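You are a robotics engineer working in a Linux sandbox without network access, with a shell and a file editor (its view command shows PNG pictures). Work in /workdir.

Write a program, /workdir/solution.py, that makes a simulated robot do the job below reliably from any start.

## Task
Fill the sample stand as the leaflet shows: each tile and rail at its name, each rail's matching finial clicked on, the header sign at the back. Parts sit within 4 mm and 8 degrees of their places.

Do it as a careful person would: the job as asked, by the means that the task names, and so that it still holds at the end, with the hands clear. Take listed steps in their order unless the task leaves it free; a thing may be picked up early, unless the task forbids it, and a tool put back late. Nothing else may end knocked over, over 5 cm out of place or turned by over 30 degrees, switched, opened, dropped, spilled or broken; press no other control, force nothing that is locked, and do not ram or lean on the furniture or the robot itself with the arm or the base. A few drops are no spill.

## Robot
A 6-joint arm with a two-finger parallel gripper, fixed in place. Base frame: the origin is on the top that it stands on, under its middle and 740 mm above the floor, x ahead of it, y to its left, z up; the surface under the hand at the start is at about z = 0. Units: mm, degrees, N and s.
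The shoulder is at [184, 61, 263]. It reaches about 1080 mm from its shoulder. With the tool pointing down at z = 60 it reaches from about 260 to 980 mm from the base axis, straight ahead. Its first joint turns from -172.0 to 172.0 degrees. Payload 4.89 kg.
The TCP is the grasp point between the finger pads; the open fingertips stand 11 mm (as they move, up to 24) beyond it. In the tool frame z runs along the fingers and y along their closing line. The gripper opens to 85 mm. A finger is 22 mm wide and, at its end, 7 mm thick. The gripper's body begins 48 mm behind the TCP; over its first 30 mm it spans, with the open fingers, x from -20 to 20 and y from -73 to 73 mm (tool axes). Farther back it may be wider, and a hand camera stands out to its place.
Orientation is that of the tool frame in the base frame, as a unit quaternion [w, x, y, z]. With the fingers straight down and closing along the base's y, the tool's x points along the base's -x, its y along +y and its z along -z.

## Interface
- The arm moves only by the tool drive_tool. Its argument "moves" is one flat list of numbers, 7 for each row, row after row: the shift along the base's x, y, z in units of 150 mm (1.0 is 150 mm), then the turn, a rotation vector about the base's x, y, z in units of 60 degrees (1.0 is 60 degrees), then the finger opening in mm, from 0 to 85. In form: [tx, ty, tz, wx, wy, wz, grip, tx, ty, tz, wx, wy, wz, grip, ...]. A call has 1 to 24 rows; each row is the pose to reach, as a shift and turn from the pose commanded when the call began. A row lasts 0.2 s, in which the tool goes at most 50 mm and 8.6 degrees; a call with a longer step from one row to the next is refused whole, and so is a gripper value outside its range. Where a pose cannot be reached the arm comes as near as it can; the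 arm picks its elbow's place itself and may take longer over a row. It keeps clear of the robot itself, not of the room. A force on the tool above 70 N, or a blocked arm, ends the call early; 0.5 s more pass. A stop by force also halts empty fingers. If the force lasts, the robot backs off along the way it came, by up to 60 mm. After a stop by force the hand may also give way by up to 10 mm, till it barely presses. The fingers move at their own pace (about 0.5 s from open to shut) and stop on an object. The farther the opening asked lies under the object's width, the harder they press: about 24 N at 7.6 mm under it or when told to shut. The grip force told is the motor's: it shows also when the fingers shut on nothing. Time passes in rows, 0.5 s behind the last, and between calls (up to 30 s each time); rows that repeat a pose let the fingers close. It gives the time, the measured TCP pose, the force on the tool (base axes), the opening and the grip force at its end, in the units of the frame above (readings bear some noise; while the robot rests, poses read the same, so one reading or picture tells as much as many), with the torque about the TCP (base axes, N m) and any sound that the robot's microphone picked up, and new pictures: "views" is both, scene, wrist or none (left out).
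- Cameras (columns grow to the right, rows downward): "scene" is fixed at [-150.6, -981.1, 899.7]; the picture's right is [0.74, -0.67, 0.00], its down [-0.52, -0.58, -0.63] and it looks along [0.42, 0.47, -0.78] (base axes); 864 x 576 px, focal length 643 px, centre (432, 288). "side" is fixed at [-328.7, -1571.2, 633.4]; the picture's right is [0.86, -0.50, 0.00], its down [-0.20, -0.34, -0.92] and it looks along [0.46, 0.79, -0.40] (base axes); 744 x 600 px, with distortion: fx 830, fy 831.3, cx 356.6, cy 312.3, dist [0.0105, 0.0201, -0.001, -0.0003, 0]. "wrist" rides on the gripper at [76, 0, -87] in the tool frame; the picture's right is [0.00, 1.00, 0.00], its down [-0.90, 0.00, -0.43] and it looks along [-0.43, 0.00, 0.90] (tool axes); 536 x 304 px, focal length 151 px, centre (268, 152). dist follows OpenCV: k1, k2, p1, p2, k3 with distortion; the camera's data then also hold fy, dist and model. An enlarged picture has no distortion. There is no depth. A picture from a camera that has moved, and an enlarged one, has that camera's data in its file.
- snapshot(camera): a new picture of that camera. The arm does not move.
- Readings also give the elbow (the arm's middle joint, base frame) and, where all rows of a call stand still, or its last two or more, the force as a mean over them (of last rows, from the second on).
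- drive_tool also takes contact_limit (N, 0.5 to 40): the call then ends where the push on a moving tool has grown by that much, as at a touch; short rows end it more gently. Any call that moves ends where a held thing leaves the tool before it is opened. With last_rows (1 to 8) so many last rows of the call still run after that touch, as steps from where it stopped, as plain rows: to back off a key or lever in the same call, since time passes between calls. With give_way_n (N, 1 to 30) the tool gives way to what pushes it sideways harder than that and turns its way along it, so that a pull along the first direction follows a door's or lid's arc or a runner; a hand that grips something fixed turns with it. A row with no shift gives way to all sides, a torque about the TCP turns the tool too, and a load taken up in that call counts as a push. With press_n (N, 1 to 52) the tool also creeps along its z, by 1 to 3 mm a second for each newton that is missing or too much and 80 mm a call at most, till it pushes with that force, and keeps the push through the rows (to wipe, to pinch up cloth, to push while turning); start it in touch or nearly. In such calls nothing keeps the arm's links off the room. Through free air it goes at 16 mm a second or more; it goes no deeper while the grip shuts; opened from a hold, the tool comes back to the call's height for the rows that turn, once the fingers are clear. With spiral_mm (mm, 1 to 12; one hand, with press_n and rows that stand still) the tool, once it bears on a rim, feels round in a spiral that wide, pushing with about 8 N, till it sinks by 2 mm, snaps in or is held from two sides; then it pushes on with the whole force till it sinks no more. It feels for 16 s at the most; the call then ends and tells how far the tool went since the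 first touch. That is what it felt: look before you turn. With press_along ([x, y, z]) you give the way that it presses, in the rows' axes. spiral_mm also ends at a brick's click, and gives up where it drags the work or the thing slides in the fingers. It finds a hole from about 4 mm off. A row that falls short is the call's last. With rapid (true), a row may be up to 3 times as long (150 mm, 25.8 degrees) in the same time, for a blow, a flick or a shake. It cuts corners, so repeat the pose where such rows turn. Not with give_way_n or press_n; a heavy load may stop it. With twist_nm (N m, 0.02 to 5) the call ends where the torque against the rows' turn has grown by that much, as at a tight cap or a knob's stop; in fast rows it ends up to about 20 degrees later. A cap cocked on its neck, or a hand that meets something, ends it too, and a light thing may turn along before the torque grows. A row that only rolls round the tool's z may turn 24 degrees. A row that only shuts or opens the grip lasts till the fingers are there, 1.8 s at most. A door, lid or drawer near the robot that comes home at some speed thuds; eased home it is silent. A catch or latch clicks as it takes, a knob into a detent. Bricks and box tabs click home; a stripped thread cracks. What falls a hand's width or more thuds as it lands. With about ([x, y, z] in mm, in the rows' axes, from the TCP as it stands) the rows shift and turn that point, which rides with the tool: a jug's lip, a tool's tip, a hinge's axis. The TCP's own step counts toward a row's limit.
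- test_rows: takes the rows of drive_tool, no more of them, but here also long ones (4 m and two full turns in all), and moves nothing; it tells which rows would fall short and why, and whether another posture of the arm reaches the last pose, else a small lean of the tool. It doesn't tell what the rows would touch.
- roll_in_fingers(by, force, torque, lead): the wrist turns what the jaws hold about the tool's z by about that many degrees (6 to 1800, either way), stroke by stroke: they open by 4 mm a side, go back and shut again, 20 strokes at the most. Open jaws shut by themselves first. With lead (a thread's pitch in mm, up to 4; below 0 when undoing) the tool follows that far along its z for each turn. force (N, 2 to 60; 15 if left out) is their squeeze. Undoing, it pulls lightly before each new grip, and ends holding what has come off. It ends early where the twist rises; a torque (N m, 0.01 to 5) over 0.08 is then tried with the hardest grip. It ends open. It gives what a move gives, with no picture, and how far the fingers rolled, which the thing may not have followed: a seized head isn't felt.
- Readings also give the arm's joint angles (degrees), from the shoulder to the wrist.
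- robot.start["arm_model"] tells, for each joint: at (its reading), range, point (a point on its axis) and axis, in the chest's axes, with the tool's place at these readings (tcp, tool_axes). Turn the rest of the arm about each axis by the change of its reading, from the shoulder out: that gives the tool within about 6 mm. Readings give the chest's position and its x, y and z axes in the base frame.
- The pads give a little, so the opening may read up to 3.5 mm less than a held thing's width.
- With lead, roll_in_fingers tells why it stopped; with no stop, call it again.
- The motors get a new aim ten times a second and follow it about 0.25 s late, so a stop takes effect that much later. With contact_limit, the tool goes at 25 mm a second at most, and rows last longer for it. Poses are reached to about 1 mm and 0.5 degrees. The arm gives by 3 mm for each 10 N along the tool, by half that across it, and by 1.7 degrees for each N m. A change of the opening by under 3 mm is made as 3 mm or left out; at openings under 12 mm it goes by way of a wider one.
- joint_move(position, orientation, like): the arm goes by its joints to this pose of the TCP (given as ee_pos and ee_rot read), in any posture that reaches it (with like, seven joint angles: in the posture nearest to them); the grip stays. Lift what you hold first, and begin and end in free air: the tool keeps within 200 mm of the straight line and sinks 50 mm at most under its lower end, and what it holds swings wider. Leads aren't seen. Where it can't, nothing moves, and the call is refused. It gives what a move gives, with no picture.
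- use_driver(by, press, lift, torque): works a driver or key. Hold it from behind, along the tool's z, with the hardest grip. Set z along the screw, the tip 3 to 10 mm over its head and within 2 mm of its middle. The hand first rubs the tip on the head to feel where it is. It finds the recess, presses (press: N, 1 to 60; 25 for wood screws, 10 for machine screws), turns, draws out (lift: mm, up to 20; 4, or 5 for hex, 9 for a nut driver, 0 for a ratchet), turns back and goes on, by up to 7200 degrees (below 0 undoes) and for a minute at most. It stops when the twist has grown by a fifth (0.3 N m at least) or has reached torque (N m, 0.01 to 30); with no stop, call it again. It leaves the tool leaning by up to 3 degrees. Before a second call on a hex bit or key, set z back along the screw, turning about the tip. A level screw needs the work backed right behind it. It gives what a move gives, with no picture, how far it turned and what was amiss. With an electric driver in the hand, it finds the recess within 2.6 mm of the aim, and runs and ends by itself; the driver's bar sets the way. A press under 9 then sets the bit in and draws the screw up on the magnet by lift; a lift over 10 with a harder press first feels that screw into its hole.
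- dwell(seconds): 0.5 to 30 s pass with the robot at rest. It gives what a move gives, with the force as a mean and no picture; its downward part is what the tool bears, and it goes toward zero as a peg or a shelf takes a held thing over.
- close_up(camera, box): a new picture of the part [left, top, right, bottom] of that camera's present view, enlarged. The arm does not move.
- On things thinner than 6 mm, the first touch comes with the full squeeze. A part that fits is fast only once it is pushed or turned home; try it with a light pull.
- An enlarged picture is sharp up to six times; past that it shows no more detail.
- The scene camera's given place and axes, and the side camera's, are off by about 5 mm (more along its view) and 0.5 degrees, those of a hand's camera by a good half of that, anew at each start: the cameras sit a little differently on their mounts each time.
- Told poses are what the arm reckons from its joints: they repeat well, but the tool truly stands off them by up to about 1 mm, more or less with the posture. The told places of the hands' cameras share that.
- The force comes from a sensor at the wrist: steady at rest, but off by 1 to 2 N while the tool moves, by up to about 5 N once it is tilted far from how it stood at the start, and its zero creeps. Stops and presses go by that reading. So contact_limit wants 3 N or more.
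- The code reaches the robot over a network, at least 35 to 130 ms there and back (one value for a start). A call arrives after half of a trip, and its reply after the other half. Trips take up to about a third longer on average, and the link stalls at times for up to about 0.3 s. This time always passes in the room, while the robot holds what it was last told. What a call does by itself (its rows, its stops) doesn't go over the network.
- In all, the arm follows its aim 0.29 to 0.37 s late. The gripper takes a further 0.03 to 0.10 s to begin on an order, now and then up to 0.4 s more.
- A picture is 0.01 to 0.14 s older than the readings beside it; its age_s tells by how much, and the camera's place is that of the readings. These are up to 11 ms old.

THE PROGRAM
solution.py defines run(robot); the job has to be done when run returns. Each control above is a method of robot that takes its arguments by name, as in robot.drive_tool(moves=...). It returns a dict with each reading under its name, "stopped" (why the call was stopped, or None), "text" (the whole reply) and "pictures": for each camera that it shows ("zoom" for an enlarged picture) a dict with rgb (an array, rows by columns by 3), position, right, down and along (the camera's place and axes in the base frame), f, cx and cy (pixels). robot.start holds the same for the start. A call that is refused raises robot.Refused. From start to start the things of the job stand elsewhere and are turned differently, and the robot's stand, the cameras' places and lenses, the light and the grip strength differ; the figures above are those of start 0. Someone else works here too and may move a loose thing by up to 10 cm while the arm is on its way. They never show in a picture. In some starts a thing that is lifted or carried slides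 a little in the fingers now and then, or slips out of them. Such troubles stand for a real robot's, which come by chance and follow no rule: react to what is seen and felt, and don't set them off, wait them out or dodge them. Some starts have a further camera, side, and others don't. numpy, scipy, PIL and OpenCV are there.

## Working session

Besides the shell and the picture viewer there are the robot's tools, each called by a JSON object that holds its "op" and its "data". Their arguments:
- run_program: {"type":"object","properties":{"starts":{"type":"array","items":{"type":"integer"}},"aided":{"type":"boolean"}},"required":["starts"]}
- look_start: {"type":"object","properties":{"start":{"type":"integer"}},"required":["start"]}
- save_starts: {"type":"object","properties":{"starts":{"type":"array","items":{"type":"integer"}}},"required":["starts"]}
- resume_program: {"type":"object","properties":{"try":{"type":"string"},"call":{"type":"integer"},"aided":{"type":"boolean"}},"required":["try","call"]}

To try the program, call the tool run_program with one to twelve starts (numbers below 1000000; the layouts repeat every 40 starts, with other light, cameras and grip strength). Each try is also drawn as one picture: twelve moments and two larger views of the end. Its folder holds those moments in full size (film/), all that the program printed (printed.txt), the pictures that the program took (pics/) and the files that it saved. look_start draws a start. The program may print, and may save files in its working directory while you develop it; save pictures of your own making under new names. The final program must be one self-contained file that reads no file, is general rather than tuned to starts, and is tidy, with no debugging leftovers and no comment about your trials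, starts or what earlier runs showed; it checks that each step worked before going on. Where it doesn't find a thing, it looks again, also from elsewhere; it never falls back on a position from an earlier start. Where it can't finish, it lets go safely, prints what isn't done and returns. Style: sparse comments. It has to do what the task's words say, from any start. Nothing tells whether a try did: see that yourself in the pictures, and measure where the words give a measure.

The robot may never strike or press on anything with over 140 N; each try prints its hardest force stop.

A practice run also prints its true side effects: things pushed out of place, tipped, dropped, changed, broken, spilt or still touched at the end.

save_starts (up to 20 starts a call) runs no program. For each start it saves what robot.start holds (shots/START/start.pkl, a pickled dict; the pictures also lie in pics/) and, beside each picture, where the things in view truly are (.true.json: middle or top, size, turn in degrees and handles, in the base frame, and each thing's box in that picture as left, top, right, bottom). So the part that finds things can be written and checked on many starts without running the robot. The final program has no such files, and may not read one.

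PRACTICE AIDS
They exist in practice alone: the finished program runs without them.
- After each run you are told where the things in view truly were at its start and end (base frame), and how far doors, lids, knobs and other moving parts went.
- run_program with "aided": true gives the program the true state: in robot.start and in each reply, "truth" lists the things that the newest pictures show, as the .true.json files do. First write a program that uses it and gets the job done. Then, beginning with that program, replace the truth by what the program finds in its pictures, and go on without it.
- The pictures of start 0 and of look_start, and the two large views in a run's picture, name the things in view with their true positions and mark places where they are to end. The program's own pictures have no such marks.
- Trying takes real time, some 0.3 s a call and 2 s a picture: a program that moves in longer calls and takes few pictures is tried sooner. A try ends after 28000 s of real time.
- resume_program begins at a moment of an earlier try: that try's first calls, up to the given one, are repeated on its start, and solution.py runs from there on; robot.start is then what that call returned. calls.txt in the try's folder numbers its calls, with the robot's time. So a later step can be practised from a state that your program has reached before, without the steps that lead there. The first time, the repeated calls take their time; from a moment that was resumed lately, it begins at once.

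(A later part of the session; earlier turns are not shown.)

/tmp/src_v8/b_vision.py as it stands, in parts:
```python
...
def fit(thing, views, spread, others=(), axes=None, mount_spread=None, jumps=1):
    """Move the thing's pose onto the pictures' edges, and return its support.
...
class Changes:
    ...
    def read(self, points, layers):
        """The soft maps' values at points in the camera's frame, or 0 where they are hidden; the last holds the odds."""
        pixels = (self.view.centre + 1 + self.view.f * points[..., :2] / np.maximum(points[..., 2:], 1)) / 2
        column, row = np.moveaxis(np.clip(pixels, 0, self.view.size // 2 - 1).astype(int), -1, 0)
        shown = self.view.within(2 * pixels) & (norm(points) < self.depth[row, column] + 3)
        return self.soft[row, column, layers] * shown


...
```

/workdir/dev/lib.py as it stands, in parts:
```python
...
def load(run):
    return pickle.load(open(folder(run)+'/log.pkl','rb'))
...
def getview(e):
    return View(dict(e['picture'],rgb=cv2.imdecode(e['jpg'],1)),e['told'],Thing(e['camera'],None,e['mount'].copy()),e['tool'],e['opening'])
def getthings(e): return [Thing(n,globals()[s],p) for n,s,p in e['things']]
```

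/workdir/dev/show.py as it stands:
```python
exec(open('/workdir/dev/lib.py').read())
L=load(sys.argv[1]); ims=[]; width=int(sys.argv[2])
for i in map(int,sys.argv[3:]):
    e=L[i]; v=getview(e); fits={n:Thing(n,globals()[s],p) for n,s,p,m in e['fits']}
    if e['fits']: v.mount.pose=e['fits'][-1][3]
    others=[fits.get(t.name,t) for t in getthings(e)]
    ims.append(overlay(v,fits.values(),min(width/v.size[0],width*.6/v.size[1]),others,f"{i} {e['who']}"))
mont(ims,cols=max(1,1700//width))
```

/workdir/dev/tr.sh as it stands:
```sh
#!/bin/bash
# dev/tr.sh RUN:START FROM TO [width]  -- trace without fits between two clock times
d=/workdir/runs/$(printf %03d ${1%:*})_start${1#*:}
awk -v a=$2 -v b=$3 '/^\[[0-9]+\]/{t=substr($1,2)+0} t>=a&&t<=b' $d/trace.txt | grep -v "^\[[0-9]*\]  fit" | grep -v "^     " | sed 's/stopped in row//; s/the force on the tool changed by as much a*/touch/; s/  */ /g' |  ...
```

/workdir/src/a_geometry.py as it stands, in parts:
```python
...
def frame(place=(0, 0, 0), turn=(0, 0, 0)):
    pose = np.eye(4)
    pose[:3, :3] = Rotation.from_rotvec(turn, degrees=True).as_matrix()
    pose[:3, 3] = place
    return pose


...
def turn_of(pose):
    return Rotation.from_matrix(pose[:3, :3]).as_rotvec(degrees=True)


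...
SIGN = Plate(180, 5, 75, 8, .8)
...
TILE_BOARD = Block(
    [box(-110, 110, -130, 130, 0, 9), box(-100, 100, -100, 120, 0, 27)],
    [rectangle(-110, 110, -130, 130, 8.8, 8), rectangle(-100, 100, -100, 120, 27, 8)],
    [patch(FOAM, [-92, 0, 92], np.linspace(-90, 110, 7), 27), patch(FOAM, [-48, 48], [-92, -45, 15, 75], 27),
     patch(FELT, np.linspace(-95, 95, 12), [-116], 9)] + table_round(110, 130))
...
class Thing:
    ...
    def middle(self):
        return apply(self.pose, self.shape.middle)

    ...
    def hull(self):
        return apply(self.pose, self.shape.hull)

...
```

```bash
cd /workdir; dev/tr.sh 31:111 135 1300 190 | grep -v "stop: " | head -60
```

```text
[138] fetched header sign o 4.7
[145] FORCED DROP header sign [ 732.04 -397.1 159.28]
[146] HEARD thud F [ 1.46 2.37 -0.74]
header sign: it slipped out of the fingers (forced)
[154] sits header sign tile board False TRUE [731.0, -390.0, 64.0] yaw -177.0 tilt 11
[177] scan header sign 29 [ 732.14 -397.1 0. ] 110 TRUE [731.0, -390.0, 64.0] yaw -177.0 tilt 11 
[222] examine header sign 1.28 32 merit 0.37 sup 0.91 [ 732.11 -389.38 64.06] [-0.01 0.18 0.98] TRUE [731.0, -390.0, 64.0] yaw -177.0 tilt 11
[222] plan header sign to stand width (5, 19) tcp in part [-0. 0. 78.12] [ 0. 0. -1.] lean [-10.45 -0.66 0. ] roll -41 room 10.0
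[251] fetched header sign o 5.3
[257] FORCED DROP header sign [ 689.5 -331.56 159.38]
header sign: it slipped out of the fingers (forced)
[288] sits header sign stand False TRUE [716.0, -353.0, 24.0] yaw 90.0 tilt 54
[315] scan header sign 40 [ 689.44 -331.74 0. ] 110 TRUE [716.0, -353.0, 24.0] yaw 90.0 tilt 54 
[356] examine header sign 1.41 43 merit 0.5 sup 0.91 [ 716.42 -352.04 22.86] [0.8 0. 0.6] TRUE [716.0, -353.0, 24.0] yaw 90.0 tilt 54
[356] no plan header sign
[405] DRAGGED header sign [ 716.42 -302.04 22.86] [ 711.7 -301.6 79.6]
[431] examine header sign 1.28 46 merit 0.47 sup 0.81 [ 716.63 -338.55 22.93] [0.8 0.01 0.6 ] TRUE [716.0, -339.0, 23.0] yaw 90.0 tilt 54
[431] no plan header sign
[480] DRAGGED header sign [ 716.63 -288.55 22.93] [ 712. -288.7 79.8]
[506] examine header sign 1.45 49 merit 0.53 sup 0.93 [ 717.06 -338.68 23.13] [0.8 0. 0.6] TRUE [716.0, -339.0, 23.0] yaw 90.0 tilt 54
[506] no plan header sign
[554] DRAGGED header sign [ 717.06 -288.68 23.13] [ 712.2 -288.6 80.1]
[580] examine header sign 1.41 52 merit 0.52 sup 0.89 [ 716.97 -338.5 23.32] [0.81 0. 0.59] TRUE [716.0, -339.0, 23.0] yaw 90.0 tilt 54
[580] no plan header sign
[629] DRAGGED header sign [ 716.97 -288.5 23.32] [ 712.8 -288.8 80. ]
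[655] examine header sign 1.41 55 merit 0.52 sup 0.89 [ 717.17 -338.28 23.2 ] [0.81 0. 0.59] TRUE [716.0, -339.0, 23.0] yaw 90.0 tilt 54
[655] no plan header sign
[704] DRAGGED header sign [ 717.17 -288.28 23.2 ] [ 713. -287.5 79.9]
[730] examine header sign 1.39 58 merit 0.56 sup 0.83 [ 716.09 -338.07 24.06] [0.78 0. 0.63] TRUE [716.0, -339.0, 23.0] yaw 90.0 tilt 54
[730] no plan header sign
[778] DRAGGED header sign [ 716.09 -288.07 24.06] [ 712.1 -288.6 78.9]
[804] examine header sign 1.33 61 merit 0.54 sup 0.79 [ 716.08 -337.87 24.6 ] [0.78 0. 0.63] TRUE [716.0, -338.0, 23.0] yaw 90.0 tilt 54
[804] no plan header sign
[853] DRAGGED header sign [ 716.08 -287.87 24.6 ] [ 711.2 -288. 78.6]
[879] examine header sign 1.31 64 merit 0.53 sup 0.78 [ 716.14 -337.9 23.88] [ 0.78 -0. 0.63] TRUE [716.0, -338.0, 23.0] yaw 90.0 tilt 54
[879] no plan header sign
[927] DRAGGED header sign [ 716.14 -287.9 23.88] [ 712.1 -288.4 78.8]
[954] examine header sign 1.33 67 merit 0.51 sup 0.82 [ 716.31 -337.49 24.29] [ 0.78 -0. 0.63] TRUE [716.0, -338.0, 23.0] yaw 90.0 tilt 55
[954] no plan header sign
[1002] DRAGGED header sign [ 716.31 -287.49 24.29] [ 711.9 -287.7 78.7]
[1028] examine header sign 1.33 70 merit 0.54 sup 0.78 [ 716.37 -337.38 24.23] [ 0.78 -0. 0.62] TRUE [717.0, -338.0, 23.0] yaw 90.0 tilt 55
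[1028] no plan header sign
[1077] DRAGGED header sign [ 716.37 -287.38 24.23] [ 711.1 -287.5 78.5]
[1077] plan yellow tile to stand width (8, 22) tcp in part [ 0. -0. 75.18] [-0. 0. -1.] lean [ 0.03 0.1 -0. ] roll -30 room 25.0
[1086] fetched yellow tile o 8.1
[1096] sight yellow tile True over seat [-0.16 -0.67 43.32] yaw 0.3 up [0.07 0.19] 1.00 lean [ 0.13 -0.03 0. ] roll -49
[1104] sunk to [-0.03 -0.19 0.33] yaw 0.0 up [-0.1 -0.26] 1.00
[1107] sits yellow tile stand True [ 0.07 -0.19 0. ] yaw 0.0 up [-0.02 -0.06] 1.00 TRUE [505.0, -304.0, 70.0] yaw -180.0 tilt 0
[1107] plan black tile to stand width (8, 22) tcp in part [ 0. -0. 75.18] [-0. 0. -1.] lean [ 0.24 0.18 -0. ] roll -37 room 25.0
[1116] fetched black tile o 8.1
[1124] sight black tile True over seat [ 0.43 0.12 42.81] yaw 0.3 up [-0.35 0.05] 1.00 lean [ 0.15 0.02 -0. ] roll -44
[1133] sunk to [-0.32 0.42 0.11] yaw -0.0 up [-0.06 0.07] 1.00
[1136] sits black tile stand True [0.1 0.32 0. ] yaw 0.2 up [-0.21 0.14] 1.00 TRUE [575.0, -304.0, 70.0] yaw 180.0 tilt 0
[1136] plan green tile to stand width (8, 22) tcp in part [ 0. -0. 75.18] [-0. 0. -1.] lean [ 0.03 -0.21 0. ] roll -26 room 25.0
[1145] fetched green tile o 8.1
[1153] sight green tile True over seat [ 0.79 -0.69 43.22] yaw -0.1 up [-0.42 0.17] 1.00 lean [ 0.17 -0. 0. ] roll -39
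[1162] sunk to [ 0.11 0.2 -0.59] yaw -0.0 up [-0.11 -0.19] 1.00
[1164] sits green tile stand True [0.02 0.15 0. ] yaw 0.2 up [0.72 0.02] 1.00 TRUE [645.0, -304.0, 70.0] yaw -180.0 tilt 0
[1164] plan cream tile to stand width (8, 22) tcp in part [ 0. -0. 75.18] [-0. 0. -1.] lean [ 0.04 -0.17 0. ] roll -29 room 24.3
[1174] fetched cream tile o 8.1
```

```bash
cd /workdir; dev/tr.sh 31:88 135 900 190 | grep -v "stop: " | head -60
```

```text
[146] fetched header sign o 4.8
header sign: it slipped out of the fingers
[155] sits header sign tile board True [-0.1 0.24 0.01] yaw -0.0 up [ 0.32 -1.21] 1.00 TRUE [818.0, -447.0, 49.0] yaw 179.0 tilt 0
[155] plan header sign to stand width (5, 19) tcp in part [ 0. -0. 78.12] [-0. 0. -1.] lean [-1.3 -0.31 0. ] roll -38 room 25.0
[166] fetched header sign o 4.8
[172] FORCED DROP header sign [ 741.66 -426.13 159.29]
[174] HEARD thud F [-0.16 0.73 -0.65]
header sign: it slipped out of the fingers (forced)
[206] sits header sign tile board False TRUE [742.0, -425.0, 65.0] yaw 179.0 tilt 0
[232] scan header sign 34 [ 741.66 -426.03 0. ] 110 TRUE [742.0, -425.0, 65.0] yaw 179.0 tilt 0 
[278] examine header sign 1.34 37 merit 0.47 sup 0.86 [ 741.22 -426.46 64.63] [-0. -0. 1.] TRUE [742.0, -425.0, 65.0] yaw 179.0 tilt 0
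[278] plan header sign to stand width (5, 19) tcp in part [ 0. -0. 78.12] [-0. 0. -1.] lean [ 0.13 -0.12 0. ] roll -40 room 13.0
[306] fetched header sign o 4.8
[313] FORCED DROP header sign [ 615.88 -387.8 158.98]
[314] HEARD thud F [-0.1 0.76 -0.61]
header sign: it slipped out of the fingers (forced)
[323] sits header sign stand False TRUE [612.0, -515.0, 3.0] yaw 179.0 tilt 90
[347] scan header sign 42 [ 615.98 -387.7 0. ] 110 TRUE [612.0, -515.0, 3.0] yaw 179.0 tilt 90 
[391] examine header sign 2.17 45 merit 1.29 sup 0.88 [ 611.9 -516.01 2.67] [0.02 1. 0.01] TRUE [612.0, -515.0, 3.0] yaw 179.0 tilt 90
[391] plan header sign to tile board width (75, 85) tcp in part [-21.74 16.86 37.5 ] [ 0.5 -0.87 -0. ] lean [ 0.85 30.04 -0. ] roll -41 room 1.2
[427] fetched header sign o 74.8
[437] sight header sign True over seat [-39.88 -4.51 0.46] yaw -1.3 up [-0.08 0.15] 1.00 lean [-60.07 1.41 0. ] roll 47
[442] sight header sign True over seat [-42.82 -0.19 0.21] yaw -0.1 up [0.08 0.34] 1.00 lean [-58.75 1.4 0. ] roll 48
[455] FEEL [ 816. -437.9 122.7] [-3.53 0.96 5.61] the tool went since the first touch: [-1.1, -3.7, -15.9] | stopped in 
[455] sunk to -0.4
[463] sits header sign tile board True [ 0.99 -1.03 -2.25] yaw 0.7 up [-1.51 -0.01] 1.00 TRUE [816.0, -452.0, 101.0] yaw 89.0 tilt 90
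[463] plan header sign to tile board width (5, 19) tcp in part [-93.12 0. 37.5 ] [1. 0. 0.] lean [ 0.55 -1.59 0. ] roll -39 room 25.0
header sign: it is not where it was
[478] sits header sign tile board True [ 1. -0.98 -2.25] yaw 0.7 up [-1.53 -0.01] 1.00 TRUE [816.0, -452.0, 101.0] yaw 89.0 tilt 90
[478] plan header sign to tile board width (5, 19) tcp in part [-93.12 0. 37.5 ] [1. 0. 0.] lean [ 0.46 -1.62 0. ] roll -39 room 25.0
header sign: it is not where it was
[492] sits header sign tile board True [ 0.93 -1.08 -2.11] yaw 0.8 up [-1.42 -0.01] 1.00 TRUE [816.0, -452.0, 101.0] yaw 89.0 tilt 90
[492] plan header sign to tile board width (5, 19) tcp in part [-93.12 0. 37.5 ] [1. 0. 0.] lean [ 0.48 -1.51 0. ] roll -39 room 25.0
header sign: it is not where it was
[506] sits header sign tile board True [ 0.96 -0.95 -2.17] yaw 0.7 up [-1.47 -0.01] 1.00 TRUE [816.0, -452.0, 101.0] yaw 89.0 tilt 90
[506] plan header sign to tile board width (5, 19) tcp in part [-93.12 0. 37.5 ] [1. 0. 0.] lean [ 0.36 -1.56 0. ] roll -39 room 25.0
header sign: it is not where it was
[521] sits header sign tile board True [ 1.01 -0.98 -2.26] yaw 0.7 up [-1.54 -0.01] 1.00 TRUE [816.0, -452.0, 101.0] yaw 89.0 tilt 90
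[521] plan header sign to tile board width (5, 19) tcp in part [-93.12 0. 37.5 ] [1. 0. 0.] lean [ 0.36 -1.63 0. ] roll -39 room 25.0
header sign: it is not where it was
[535] sits header sign tile board True [ 0.92 -1.04 -2.11] yaw 0.8 up [-1.41 -0.01] 1.00 TRUE [816.0, -452.0, 101.0] yaw 89.0 tilt 90
[535] plan header sign to tile board width (5, 19) tcp in part [-93.12 0. 37.5 ] [1. 0. 0.] lean [ 0.39 -1.5 0. ] roll -39 room 25.0
header sign: it is not where it was
[549] sits header sign tile board True [ 0.99 -0.99 -2.23] yaw 0.7 up [-1.52 -0.01] 1.00 TRUE [816.0, -452.0, 101.0] yaw 89.0 tilt 90
[549] plan header sign to tile board width (5, 19) tcp in part [-93.12 0. 37.5 ] [1. 0. 0.] lean [ 0.34 -1.6 0. ] roll -39 room 25.0
header sign: it is not where it was
[563] sits header sign tile board True [ 1.01 -0.97 -2.26] yaw 0.7 up [-1.54 -0.01] 1.00 TRUE [816.0, -452.0, 101.0] yaw 89.0 tilt 90
[563] plan header sign to tile board width (5, 19) tcp in part [-93.12 0. 37.5 ] [1. 0. 0.] lean [ 0.32 -1.62 0. ] roll -39 room 25.0
header sign: it is not where it was
[570] plan yellow tile to stand width (8, 22) tcp in part [ 0. -0. 75.18] [-0. 0. -1.] lean [-0.19 0.01 0. ] roll -30 room 25.0
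[580] fetched yellow tile o 8.0
[586] FORCED DROP yellow tile [ 837.32 -333.4 160.62]
[588] HEARD thud F [-0.44 0.51 -1.18]
yellow tile: it slipped out of the fingers (forced)
[620] sits yellow tile tile board False TRUE [837.0, -332.0, 63.0] yaw 179.0 tilt 0
[640] scan yellow tile 74 [ 837.32 -333.28 0. ] 110 TRUE [837.0, -332.0, 63.0] yaw 179.0 tilt 0 
[681] examine yellow tile 1.58 77 merit 0.69 sup 0.88 [ 836.95 -333.02 63.65] [0. 0. 1.] TRUE [837.0, -332.0, 63.0] yaw 179.0 tilt 0
[681] plan yellow tile to stand width (8, 22) tcp in part [ 0. -0. 75.18] [-0. 0. -1.] lean [-0.03 0.1 0. ] roll -31 room 25.0
[706] fetched yellow tile o 8.0
[715] sight yellow tile True over seat [ 0.04 0.19 43.33] yaw -0.5 up [0.07 0.15] 1.00 lean [-0.02 -0.06 0. ] roll -48
```

```bash
cd /workdir; grep -n "fit fetch header\|fit sits header" runs/031_start88/trace.txt | sed -n '7,14p;26,40p' | cut -c1-200; dev/tr.sh 31:111 1700 3300 190 | grep "header" | head -30
```

```text
78:[323]  fit sits header sign v[39] 0.21 d[-0.17  0.01 -0.  ] [ 0.02  1.23 -0.05]
101:[421]  fit fetch header sign v[46] 0.90 d[ 0.13  0.13 -0.07] [ 0.01 -0.02  0.02]
118:[463]  fit sits header sign v[51] 0.71 d[ 1.07 -1.03 -2.25] [ 0.   -1.51  0.74]
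121:[470]  fit fetch header sign v[52] 0.42 d[-0.29  1.06  0.09] [0.78 0.05 1.12]
125:[478]  fit sits header sign v[53] 0.74 d[ 1.08 -0.98 -2.25] [ 0.   -1.53  0.71]
128:[484]  fit fetch header sign v[54] 0.39 d[-0.33  1.39  0.11] [0.85 0.05 1.24]
132:[492]  fit sits header sign v[55] 0.77 d[ 1.   -1.08 -2.11] [ 0.   -1.42  0.78]
135:[499]  fit fetch header sign v[56] 0.43 d[-0.32  1.18  0.11] [0.85 0.04 1.25]
453:[1260]  fit sits header sign v[145] 0.72 d[ 0.89 -1.07 -2.21] [ 0.02 -1.2   0.78]
456:[1266]  fit fetch header sign v[146] 0.49 d[-0.39  1.09  0.21] [ 0.77 -0.05  2.29]
466:[1295]  fit sits header sign v[149] 0.92 d[ 0.26  0.29 -1.06] [-0.02 -0.36 -0.2 ]
469:[1302]  fit fetch header sign v[150] 0.93 d[ 0.01 -0.75 -0.03] [ 0.12 -0.01 -0.08]
479:[1336]  fit sits header sign v[153] 0.80 d[-0.08  0.31 -1.36] [ 0.32 -0.29 -0.28]
501:[1346]  fit sits header sign v[154, 155] 0.73 d[ 0.11  0.15 -1.08] [ 0.06  0.09 -0.37]
[2011] examine header sign 1.3 165 merit 0.49 sup 0.81 [ 717.36 -336.8 21.96] [ 0.81 -0. 0.58] TRUE [717.0, -337.0, 23.0] yaw 90.0 tilt 55
[2011] no plan header sign
[2059] DRAGGED header sign [ 717.36 -286.8 21.96] [ 713.2 -286.7 79. ]
[2086] examine header sign 1.41 168 merit 0.52 sup 0.89 [ 718.44 -334.39 22.74] [ 0.82 -0.01 0.57] TRUE [717.0, -335.0, 23.0] yaw 89.0 tilt 56
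[2086] no plan header sign
[2134] DRAGGED header sign [ 718.44 -284.39 22.74] [ 714. -284.3 79.4]
[2161] examine header sign 1.36 171 merit 0.49 sup 0.87 [ 718.55 -332.09 21.56] [ 0.83 -0.01 0.56] TRUE [718.0, -333.0, 22.0] yaw 89.0 tilt 56
[2161] no plan header sign
[2209] DRAGGED header sign [ 718.55 -282.09 21.56] [ 714.5 -282.3 78.4]
[2235] examine header sign 1.39 174 merit 0.54 sup 0.85 [ 719.58 -329.97 21.99] [ 0.83 -0.02 0.55] TRUE [719.0, -330.0, 22.0] yaw 88.0 tilt 57
[2235] no plan header sign
[2284] DRAGGED header sign [ 719.58 -279.97 21.99] [ 715.4 -279.6 77.8]
[2310] examine header sign 1.4 177 merit 0.52 sup 0.87 [ 719.95 -328.12 21.46] [ 0.84 -0.02 0.54] TRUE [719.0, -329.0, 22.0] yaw 88.0 tilt 58
[2310] no plan header sign
[2358] DRAGGED header sign [ 719.95 -278.12 21.46] [ 715.7 -278.4 77.4]
[2385] examine header sign 1.46 180 merit 0.56 sup 0.89 [ 720.82 -325.94 21.23] [ 0.84 -0.03 0.53] TRUE [720.0, -326.0, 21.0] yaw 88.0 tilt 58
[2385] no plan header sign
[2432] DRAGGED header sign [ 720.82 -275.94 21.23] [ 716.5 -275.4 76.9]
[2458] examine header sign 1.42 183 merit 0.54 sup 0.88 [ 721.32 -323.99 21.15] [ 0.85 -0.04 0.53] TRUE [720.0, -324.0, 21.0] yaw 87.0 tilt 59
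[2458] no plan header sign
[2505] DRAGGED header sign [ 721.32 -273.99 21.15] [ 717.1 -274.4 77.2]
[2532] examine header sign 1.38 186 merit 0.49 sup 0.89 [ 721.77 -322.84 21.05] [ 0.85 -0.04 0.52] TRUE [721.0, -323.0, 21.0] yaw 87.0 tilt 59
[2532] no plan header sign
[2580] DRAGGED header sign [ 721.77 -272.84 21.05] [ 717.7 -273.1 76.9]
[2606] examine header sign 1.39 189 merit 0.52 sup 0.87 [ 721.85 -322.12 20.38] [ 0.85 -0.04 0.52] TRUE [721.0, -323.0, 21.0] yaw 87.0 tilt 59
[2606] no plan header sign
[2655] DRAGGED header sign [ 721.85 -272.12 20.38] [ 718.1 -272.4 76.7]
[2681] examine header sign 1.35 192 merit 0.49 sup 0.86 [ 722.41 -321.39 20.75] [ 0.85 -0.04 0.52] TRUE [721.0, -322.0, 21.0] yaw 87.0 tilt 59
[2681] no plan header sign
[2729] DRAGGED header sign [ 722.41 -271.39 20.75] [ 717.6 -270.9 77. ]
```

```bash
cd /workdir; dev/tr.sh 31:112 135 2200 190 | grep -v "stop: " | cut -c1-175 | head -90
```

```text
[135] named ['header sign [ 0. 101.] [ 2.31 -0.06 -0.25]', 'yellow tile [-48. -14.] [2.39 0.74 2.02]', 'black tile [48. 45.] [1.81 0.3 0.01]', 'green tile [-48. -75.] [ 2.39 -
[135] plan header sign to stand width (5, 19) tcp in part [ 0. -0. 78.12] [-0. 0. -1.] lean [ 0.09 -0.07 0. ] roll -38 room 25.0
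[147] fetched header sign o 4.8
[152] FORCED DROP header sign [ 822.48 -433.54 123.38]
header sign: it slipped out of the fingers (forced)
[162] sits header sign tile board True [-0.03 0.51 0.04] yaw 0.0 up [ 0.1 -2.73] 1.00 TRUE [822.0, -431.0, 49.0] yaw 180.0 tilt 3
[162] plan header sign to stand width (5, 19) tcp in part [ 0. -0. 78.12] [-0. 0. -1.] lean [-2.78 -0.14 0. ] roll -37 room 25.0
[173] fetched header sign o 4.8
[180] FORCED DROP header sign [ 745.51 -413.38 159.1 ]
[181] HEARD thud F [0.74 0.07 0.91]
header sign: it slipped out of the fingers (forced)
[190] sits header sign tile board False TRUE [748.0, -426.0, 30.0] yaw -173.0 tilt 90
[215] scan header sign 31 [ 745.61 -413.28 0. ] 110 TRUE [748.0, -426.0, 30.0] yaw -173.0 tilt 90 
[260] examine header sign 1.58 34 merit 0.78 sup 0.8 [ 748.99 -426.79 29.36] [-0.11 0.99 0. ] TRUE [748.0, -426.0, 30.0] yaw -173.0 tilt 90
[260] plan header sign to table width (75, 85) tcp in part [16. 12.97 37.5 ] [-0. -1. 0.] lean [ 0.21 -0.15 0. ] roll -49 room 1.7
[294] fetched header sign o 74.8
[309] laid down header sign [521.25 -88.53 9.15] [1. 0. 0.]
[329] examine header sign 2.13 39 merit 1.3 sup 0.83 [522.03 -87.73 2.6 ] [ 1. -0. -0.] TRUE [521.0, -87.0, 3.0] yaw 90.0 tilt 90
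[329] plan header sign to tile board width (75, 85) tcp in part [-21.74 16.86 37.5 ] [ 0.5 -0.87 -0. ] lean [29.91 0.14 -0. ] roll 45 room 1.3
[363] fetched header sign o 74.8
[375] sight header sign False over seat [-42.85 -0.12 0.63] yaw 0.2 up [0.13 0.14] 1.00 lean [-60.08 0.18 0. ] roll 47
[375] show header sign [ 823. -423.6 161.6] 0.53 [ 785.46 -434.49 143.25] yaw 109.0 up [89.88 -0.11] -0.00 TRUE [822.0, -439.0, 140.0] yaw 169.0 tilt 91
[390] sight header sign True over seat [-39.42 -5.05 -0.13] yaw -0.2 up [0.6 0.17] 1.00 lean [-60.09 0.36 0. ] roll 47
[396] sight header sign True over seat [-41.89 -0.91 -0.02] yaw 0.2 up [0.1 0.24] 1.00 lean [-59.76 0.36 0. ] roll 48
[418] FEEL [ 820.1 -416.1 137.8] [ 2.91 -0.3 7.33] the tool went since the first touch: [-2.5, 0.3, -0.2]
[418] sunk to 14.7
[418] sight header sign True over seat [-14.53 0.97 -2.77] yaw 0.3 up [-0.39 -0.63] 1.00 lean [-60.08 0.98 0. ] roll 49
[424] sight header sign False over seat [-42.82 -0.03 -0.36] yaw 0.3 up [ 0.19 -0.21] 1.00 lean [-60.22 0.77 0. ] roll 48
[424] show header sign [ 822.6 -416.8 165.7] 0.55 [ 784.16 -432.84 143.24] yaw 122.7 up [89.42 -0.56] -0.00 TRUE [822.0, -432.0, 145.0] yaw -177.0 tilt 90
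[440] sight header sign True over seat [-40.26 0.02 0.69] yaw -0.1 up [-0.41 -0.1 ] 1.00 lean [-60.29 0.64 0. ] roll 48
[463] FEEL [ 821.2 -416.5 140.6] [ 3.09 -0.32 7.44] the tool went since the first touch: [-2.2, -0.5, -0.3]
[463] sunk to 15.2
[463] sight header sign True over seat [-14.52 0.53 -1.68] yaw 1.2 up [-0.25 -0.13] 1.00 lean [-60.45 0.93 0. ] roll 48
[469] show header sign [ 823.2 -416.2 168.4] 0.55 [ 784.98 -432.68 143.37] yaw -68.8 up [89.86 -0.07] 0.00 TRUE [823.0, -432.0, 145.0] yaw -88.0 tilt 90
[485] sight header sign True over seat [-43.4 -0.86 -0.17] yaw -0.4 up [ 0.01 -0.12] 1.00 lean [-61.47 1.02 0. ] roll 47
[507] FEEL [ 820.5 -416.1 139.8] [ 3.01 -0.32 7.36] the tool went since the first touch: [-2.6, -0.1, -0.3]
[507] sunk to 14.7
[507] sight header sign True over seat [-14.32 1.04 -2.61] yaw 1.1 up [-0.28 -0.6 ] 1.00 lean [-61.38 1.42 0. ] roll 48
[524] laid down header sign [560.77 -47.47 5.41] [ 1. -0. 0.01]
header sign: there is no way to its place
[545] scan header sign 63 [560.77 -47.47 0. ] 110 TRUE [561.0, -50.0, 3.0] yaw 90.0 tilt 90 
[589] examine header sign 2.2 66 merit 1.3 sup 0.91 [561.73 -50.09 2.47] [ 1. -0. -0.] TRUE [561.0, -50.0, 3.0] yaw 90.0 tilt 90
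[589] plan header sign to tile board width (75, 85) tcp in part [-21.74 16.86 37.5 ] [ 0.5 -0.87 -0. ] lean [29.91 0.13 -0. ] roll 51 room 1.1
[622] fetched header sign o 74.8
[634] sight header sign False over seat [-42.68 0.3 -0.58] yaw 0.0 up [-0.01 -0.17] 1.00 lean [-60.08 0.35 0. ] roll 47
[634] show header sign [ 821.8 -421.9 161.5] 0.53 [ 784.21 -432.59 143.13] yaw -50.8 up [89.5 -0.5] 0.00 TRUE [822.0, -439.0, 140.0] yaw -98.0 tilt 90
[649] sight header sign True over seat [-39.47 -6.21 -0.39] yaw -3.1 up [0.58 0.26] 1.00 lean [-60.06 0.44 0. ] roll 47
[654] sight header sign True over seat [-42.85 -0.86 -0.02] yaw 0.2 up [-0.18 0.13] 1.00 lean [-56.79 0.5 0. ] roll 50
[676] FEEL [ 820.5 -415.9 138.7] [ 2.95 -0.1 7.56] the tool went since the first touch: [-2.3, 0.5, -0.4]
[676] sunk to 15.3
[676] sight header sign True over seat [-14.51 1.23 -2.29] yaw 1.2 up [-0.27 -0.75] 1.00 lean [-57.35 1.13 0. ] roll 51
[682] sight header sign False over seat [-42.71 0.61 0.03] yaw 0.2 up [-0.38 0.2 ] 1.00 lean [-58.47 0.57 0. ] roll 49
[682] show header sign [ 822.5 -415.5 166.7] 0.54 [ 784.59 -432.88 143.38] yaw 22.6 up [89.54 -0.26] 0.01 TRUE [822.0, -431.0, 145.0] yaw -28.0 tilt 90
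[698] sight header sign True over seat [-43.45 1.08 -0.12] yaw -0.3 up [0.26 0.09] 1.00 lean [-58.47 0.66 0. ] roll 49
[720] FEEL [ 820. -417. 138.1] [ 2.99 -0.17 7.52] the tool went since the first touch: [-2.6, -0.3, -0.3]
[720] sunk to 15.2
[720] sight header sign True over seat [-14.27 0.22 -2.86] yaw 1.9 up [-0.27 -0.61] 1.00 lean [-58.41 1.12 0. ] roll 50
[726] show header sign [ 822.6 -416.6 166.5] 0.56 [ 784.5 -433.57 143.75] yaw -22.6 up [89.57 -0.27] 0.01 TRUE [822.0, -432.0, 145.0] yaw -70.0 tilt 90
[742] sight header sign True over seat [-42.18 -2.15 0.07] yaw -4.3 up [-0.13 -0.23] 1.00 lean [-60.16 0.95 0. ] roll 49
[747] sight header sign True over seat [-42.79 -0.42 -0.19] yaw 0.1 up [ 0.12 -0.31] 1.00 lean [-55.7 0.93 0. ] roll 51
[769] FEEL [ 820. -415.1 140.1] [ 2.99 -0.19 7.56] the tool went since the first touch: [-2.9, 0.3, -0.3]
[769] sunk to 14.9
[769] sight header sign True over seat [-14.49 1.21 -2.58] yaw 1.4 up [-0.3 -0.55] 1.00 lean [-55.98 1.27 0. ] roll 52
[775] sight header sign True over seat [-44.1 -0.73 0.1 ] yaw -0.7 up [0.01 0.29] 1.00 lean [-57.39 0.78 0. ] roll 50
[797] FEEL [ 820.5 -414.6 139.5] [ 3.11 -0.32 7.58] the tool went since the first touch: [-2.0, 1.0, -0.4]
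[797] sunk to 15.2
[797] sight header sign False over seat [-15.1 0.99 -2.02] yaw -0.2 up [-0.23 -0.67] 1.00 lean [-56.92 1.38 0. ] roll 51
[802] show header sign [ 822.6 -415.1 167.2] 0.55 [ 784.56 -433.26 143.6 ] yaw -65.2 up [89.31 -0.68] 0.00 TRUE [822.0, -432.0, 145.0] yaw -47.0 tilt 90
[818] sight header sign True over seat [-43.35 1.18 0.54] yaw 0.2 up [0.07 0.21] 1.00 lean [-56.7 0.86 0. ] roll 51
[840] FEEL [ 819.8 -415.6 139. ] [ 3.06 -0.16 7.47] the tool went since the first touch: [-2.8, -0.1, -0.4]
[840] sunk to 15.0
[840] sight header sign True over seat [-14.4 0.08 -2.87] yaw 0.9 up [-0.33 -0.35] 1.00 lean [-56.92 1.12 0. ] roll 51
[846] sight header sign True over seat [-43.71 0.11 -0.34] yaw -0.2 up [-0.05 0.07] 1.00 lean [-57.72 0.97 0. ] roll 50
[868] FEEL [ 819.9 -415.1 138.7] [ 3. -0.32 7.47] the tool went since the first touch: [-2.5, 0.2, -0.3]
[868] sunk to 15.1
[868] sight header sign False over seat [-14.83 0.38 -2.79] yaw -0.5 up [-0.3 -0.77] 1.00 lean [-57.93 1.5 0. ] roll 51
[886] laid down header sign [521.09 -50.66 5.42] [1. 0.01 0.01]
header sign: it does not go in
[907] scan header sign 103 [521.09 -50.66 0. ] 110 TRUE [521.0, -52.0, 3.0] yaw 91.0 tilt 90 
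[951] examine header sign 2.23 106 merit 1.31 sup 0.92 [521.89 -52.39 2.46] [ 1. 0.01 -0.01] TRUE [521.0, -52.0, 3.0] yaw 91.0 tilt 90
[951] plan header sign to tile board width (75, 85) tcp in part [-21.74 16.86 37.5 ] [ 0.5 -0.87 -0. ] lean [29.96 0.51 -0. ] roll 47 room 1.1
[986] fetched header sign o 74.8
[998] sight header sign False over seat [-42.65 -0.01 -0.1 ] yaw 0.1 up [-0.18 -0.25] 1.00 lean [-60.07 0.62 0. ] roll 47
[998] show header sign [ 821.9 -422.7 161.9] 0.53 [ 784.3 -433.17 143.43] yaw 6.4 up [89.17 -0.81] 0.00 TRUE [822.0, -438.0, 141.0] yaw -154.0 tilt 90
[1014] sight header sign True over seat [-40.52 -5.61 -0.59] yaw -0.2 up [0.32 0.31] 1.00 lean [-60.06 0.5 0. ] roll 47
[1019] sight header sign True over seat [-42.87 -0.51 -0.18] yaw 0.2 up [-0.11 -0.03] 1.00 lean [-59.66 0.65 0. ] roll 49
[1042] FEEL [ 820.2 -416.8 137.3] [ 2.93 -0.3 7.24] the tool went since the first touch: [-2.5, -0.1, -0.3]
[1042] sunk to 15.2
[1042] sight header sign True over seat [-14.56 0.61 -2.31] yaw 1.6 up [-0.29 -0.57] 1.00 lean [-60.07 1.39 0. ] roll 49
[1048] sight header sign False over seat [-43.05 0.09 0.4 ] yaw 0.1 up [-0.06 -0.11] 1.00 lean [-61.64 1.02 0. ] roll 47
```

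```bash
cd /workdir; cat > /tmp/q3.py <<'E'
exec(open('/workdir/dev/lib.py').read())
L=load('31:88')
for i in (52,54,56,146,150):
    th=getthings(L[i]); v=getview(L[i]); p=[t for t in th if t.shape is SIGN][0]; b=[t for t in th if t.shape is TILE_BOARD][0]; p0=p.pose
    out=[]
    for spread,jumps in (([1, 1.5, .4, .7, .3, .5],1),([1, 1.5, .4, .7, .3, .5],2),([1, 1.5, 1, .7, .3, .5],2),([1, 1.5, 1.5, 1, .7, .5],2)):
        p.pose=p0; axes=frame((*p.middle[:2],p.hull[:,2].min()),turn_of(b.pose))
        s=fit(p,[v],spread,th,axes,jumps=jumps); out.append(f'{s:.2f} {p.middle}')
    print(i,out,[t['centre'] for t in L[i]['truth'] if 'sign' in t['name']])
E
python3 /tmp/q3.py; python3 dev/show.py 31:88 700 51 52
```

```text
52 ['0.93 [ 816.58 -453.43  101.21]', '0.93 [ 816.58 -453.43  101.21]', '0.92 [ 816.23 -453.36  101.7 ]', '0.94 [ 816.33 -453.37  101.12]'] [[816.0, -452.0, 101.0]]
54 ['0.90 [ 816.54 -453.39  101.38]', '0.90 [ 816.54 -453.39  101.38]', '0.92 [ 816.14 -453.32  101.91]', '0.92 [ 816.36 -453.34  101.19]'] [[816.0, -452.0, 101.0]]
56 ['0.92 [ 816.46 -453.37  101.43]', '0.92 [ 816.46 -453.37  101.43]', '0.90 [ 816.21 -453.33  101.79]', '0.94 [ 816.32 -453.33  101.2 ]'] [[816.0, -452.0, 101.0]]
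146 ['0.89 [ 816.16 -454.33  101.54]', '0.89 [ 816.16 -454.32  101.53]', '0.89 [ 815.96 -454.28  101.82]', '0.66 [ 817.41 -455.42  101.38]'] [[816.0, -453.0, 101.0]]
150 ['0.92 [ 818.46 -449.01  101.37]', '0.92 [ 818.46 -449.01  101.37]', '0.92 [ 818.46 -449.01  101.37]', '0.93 [ 818.69 -449.01  101.37]'] [[819.0, -447.0, 101.0]]
```

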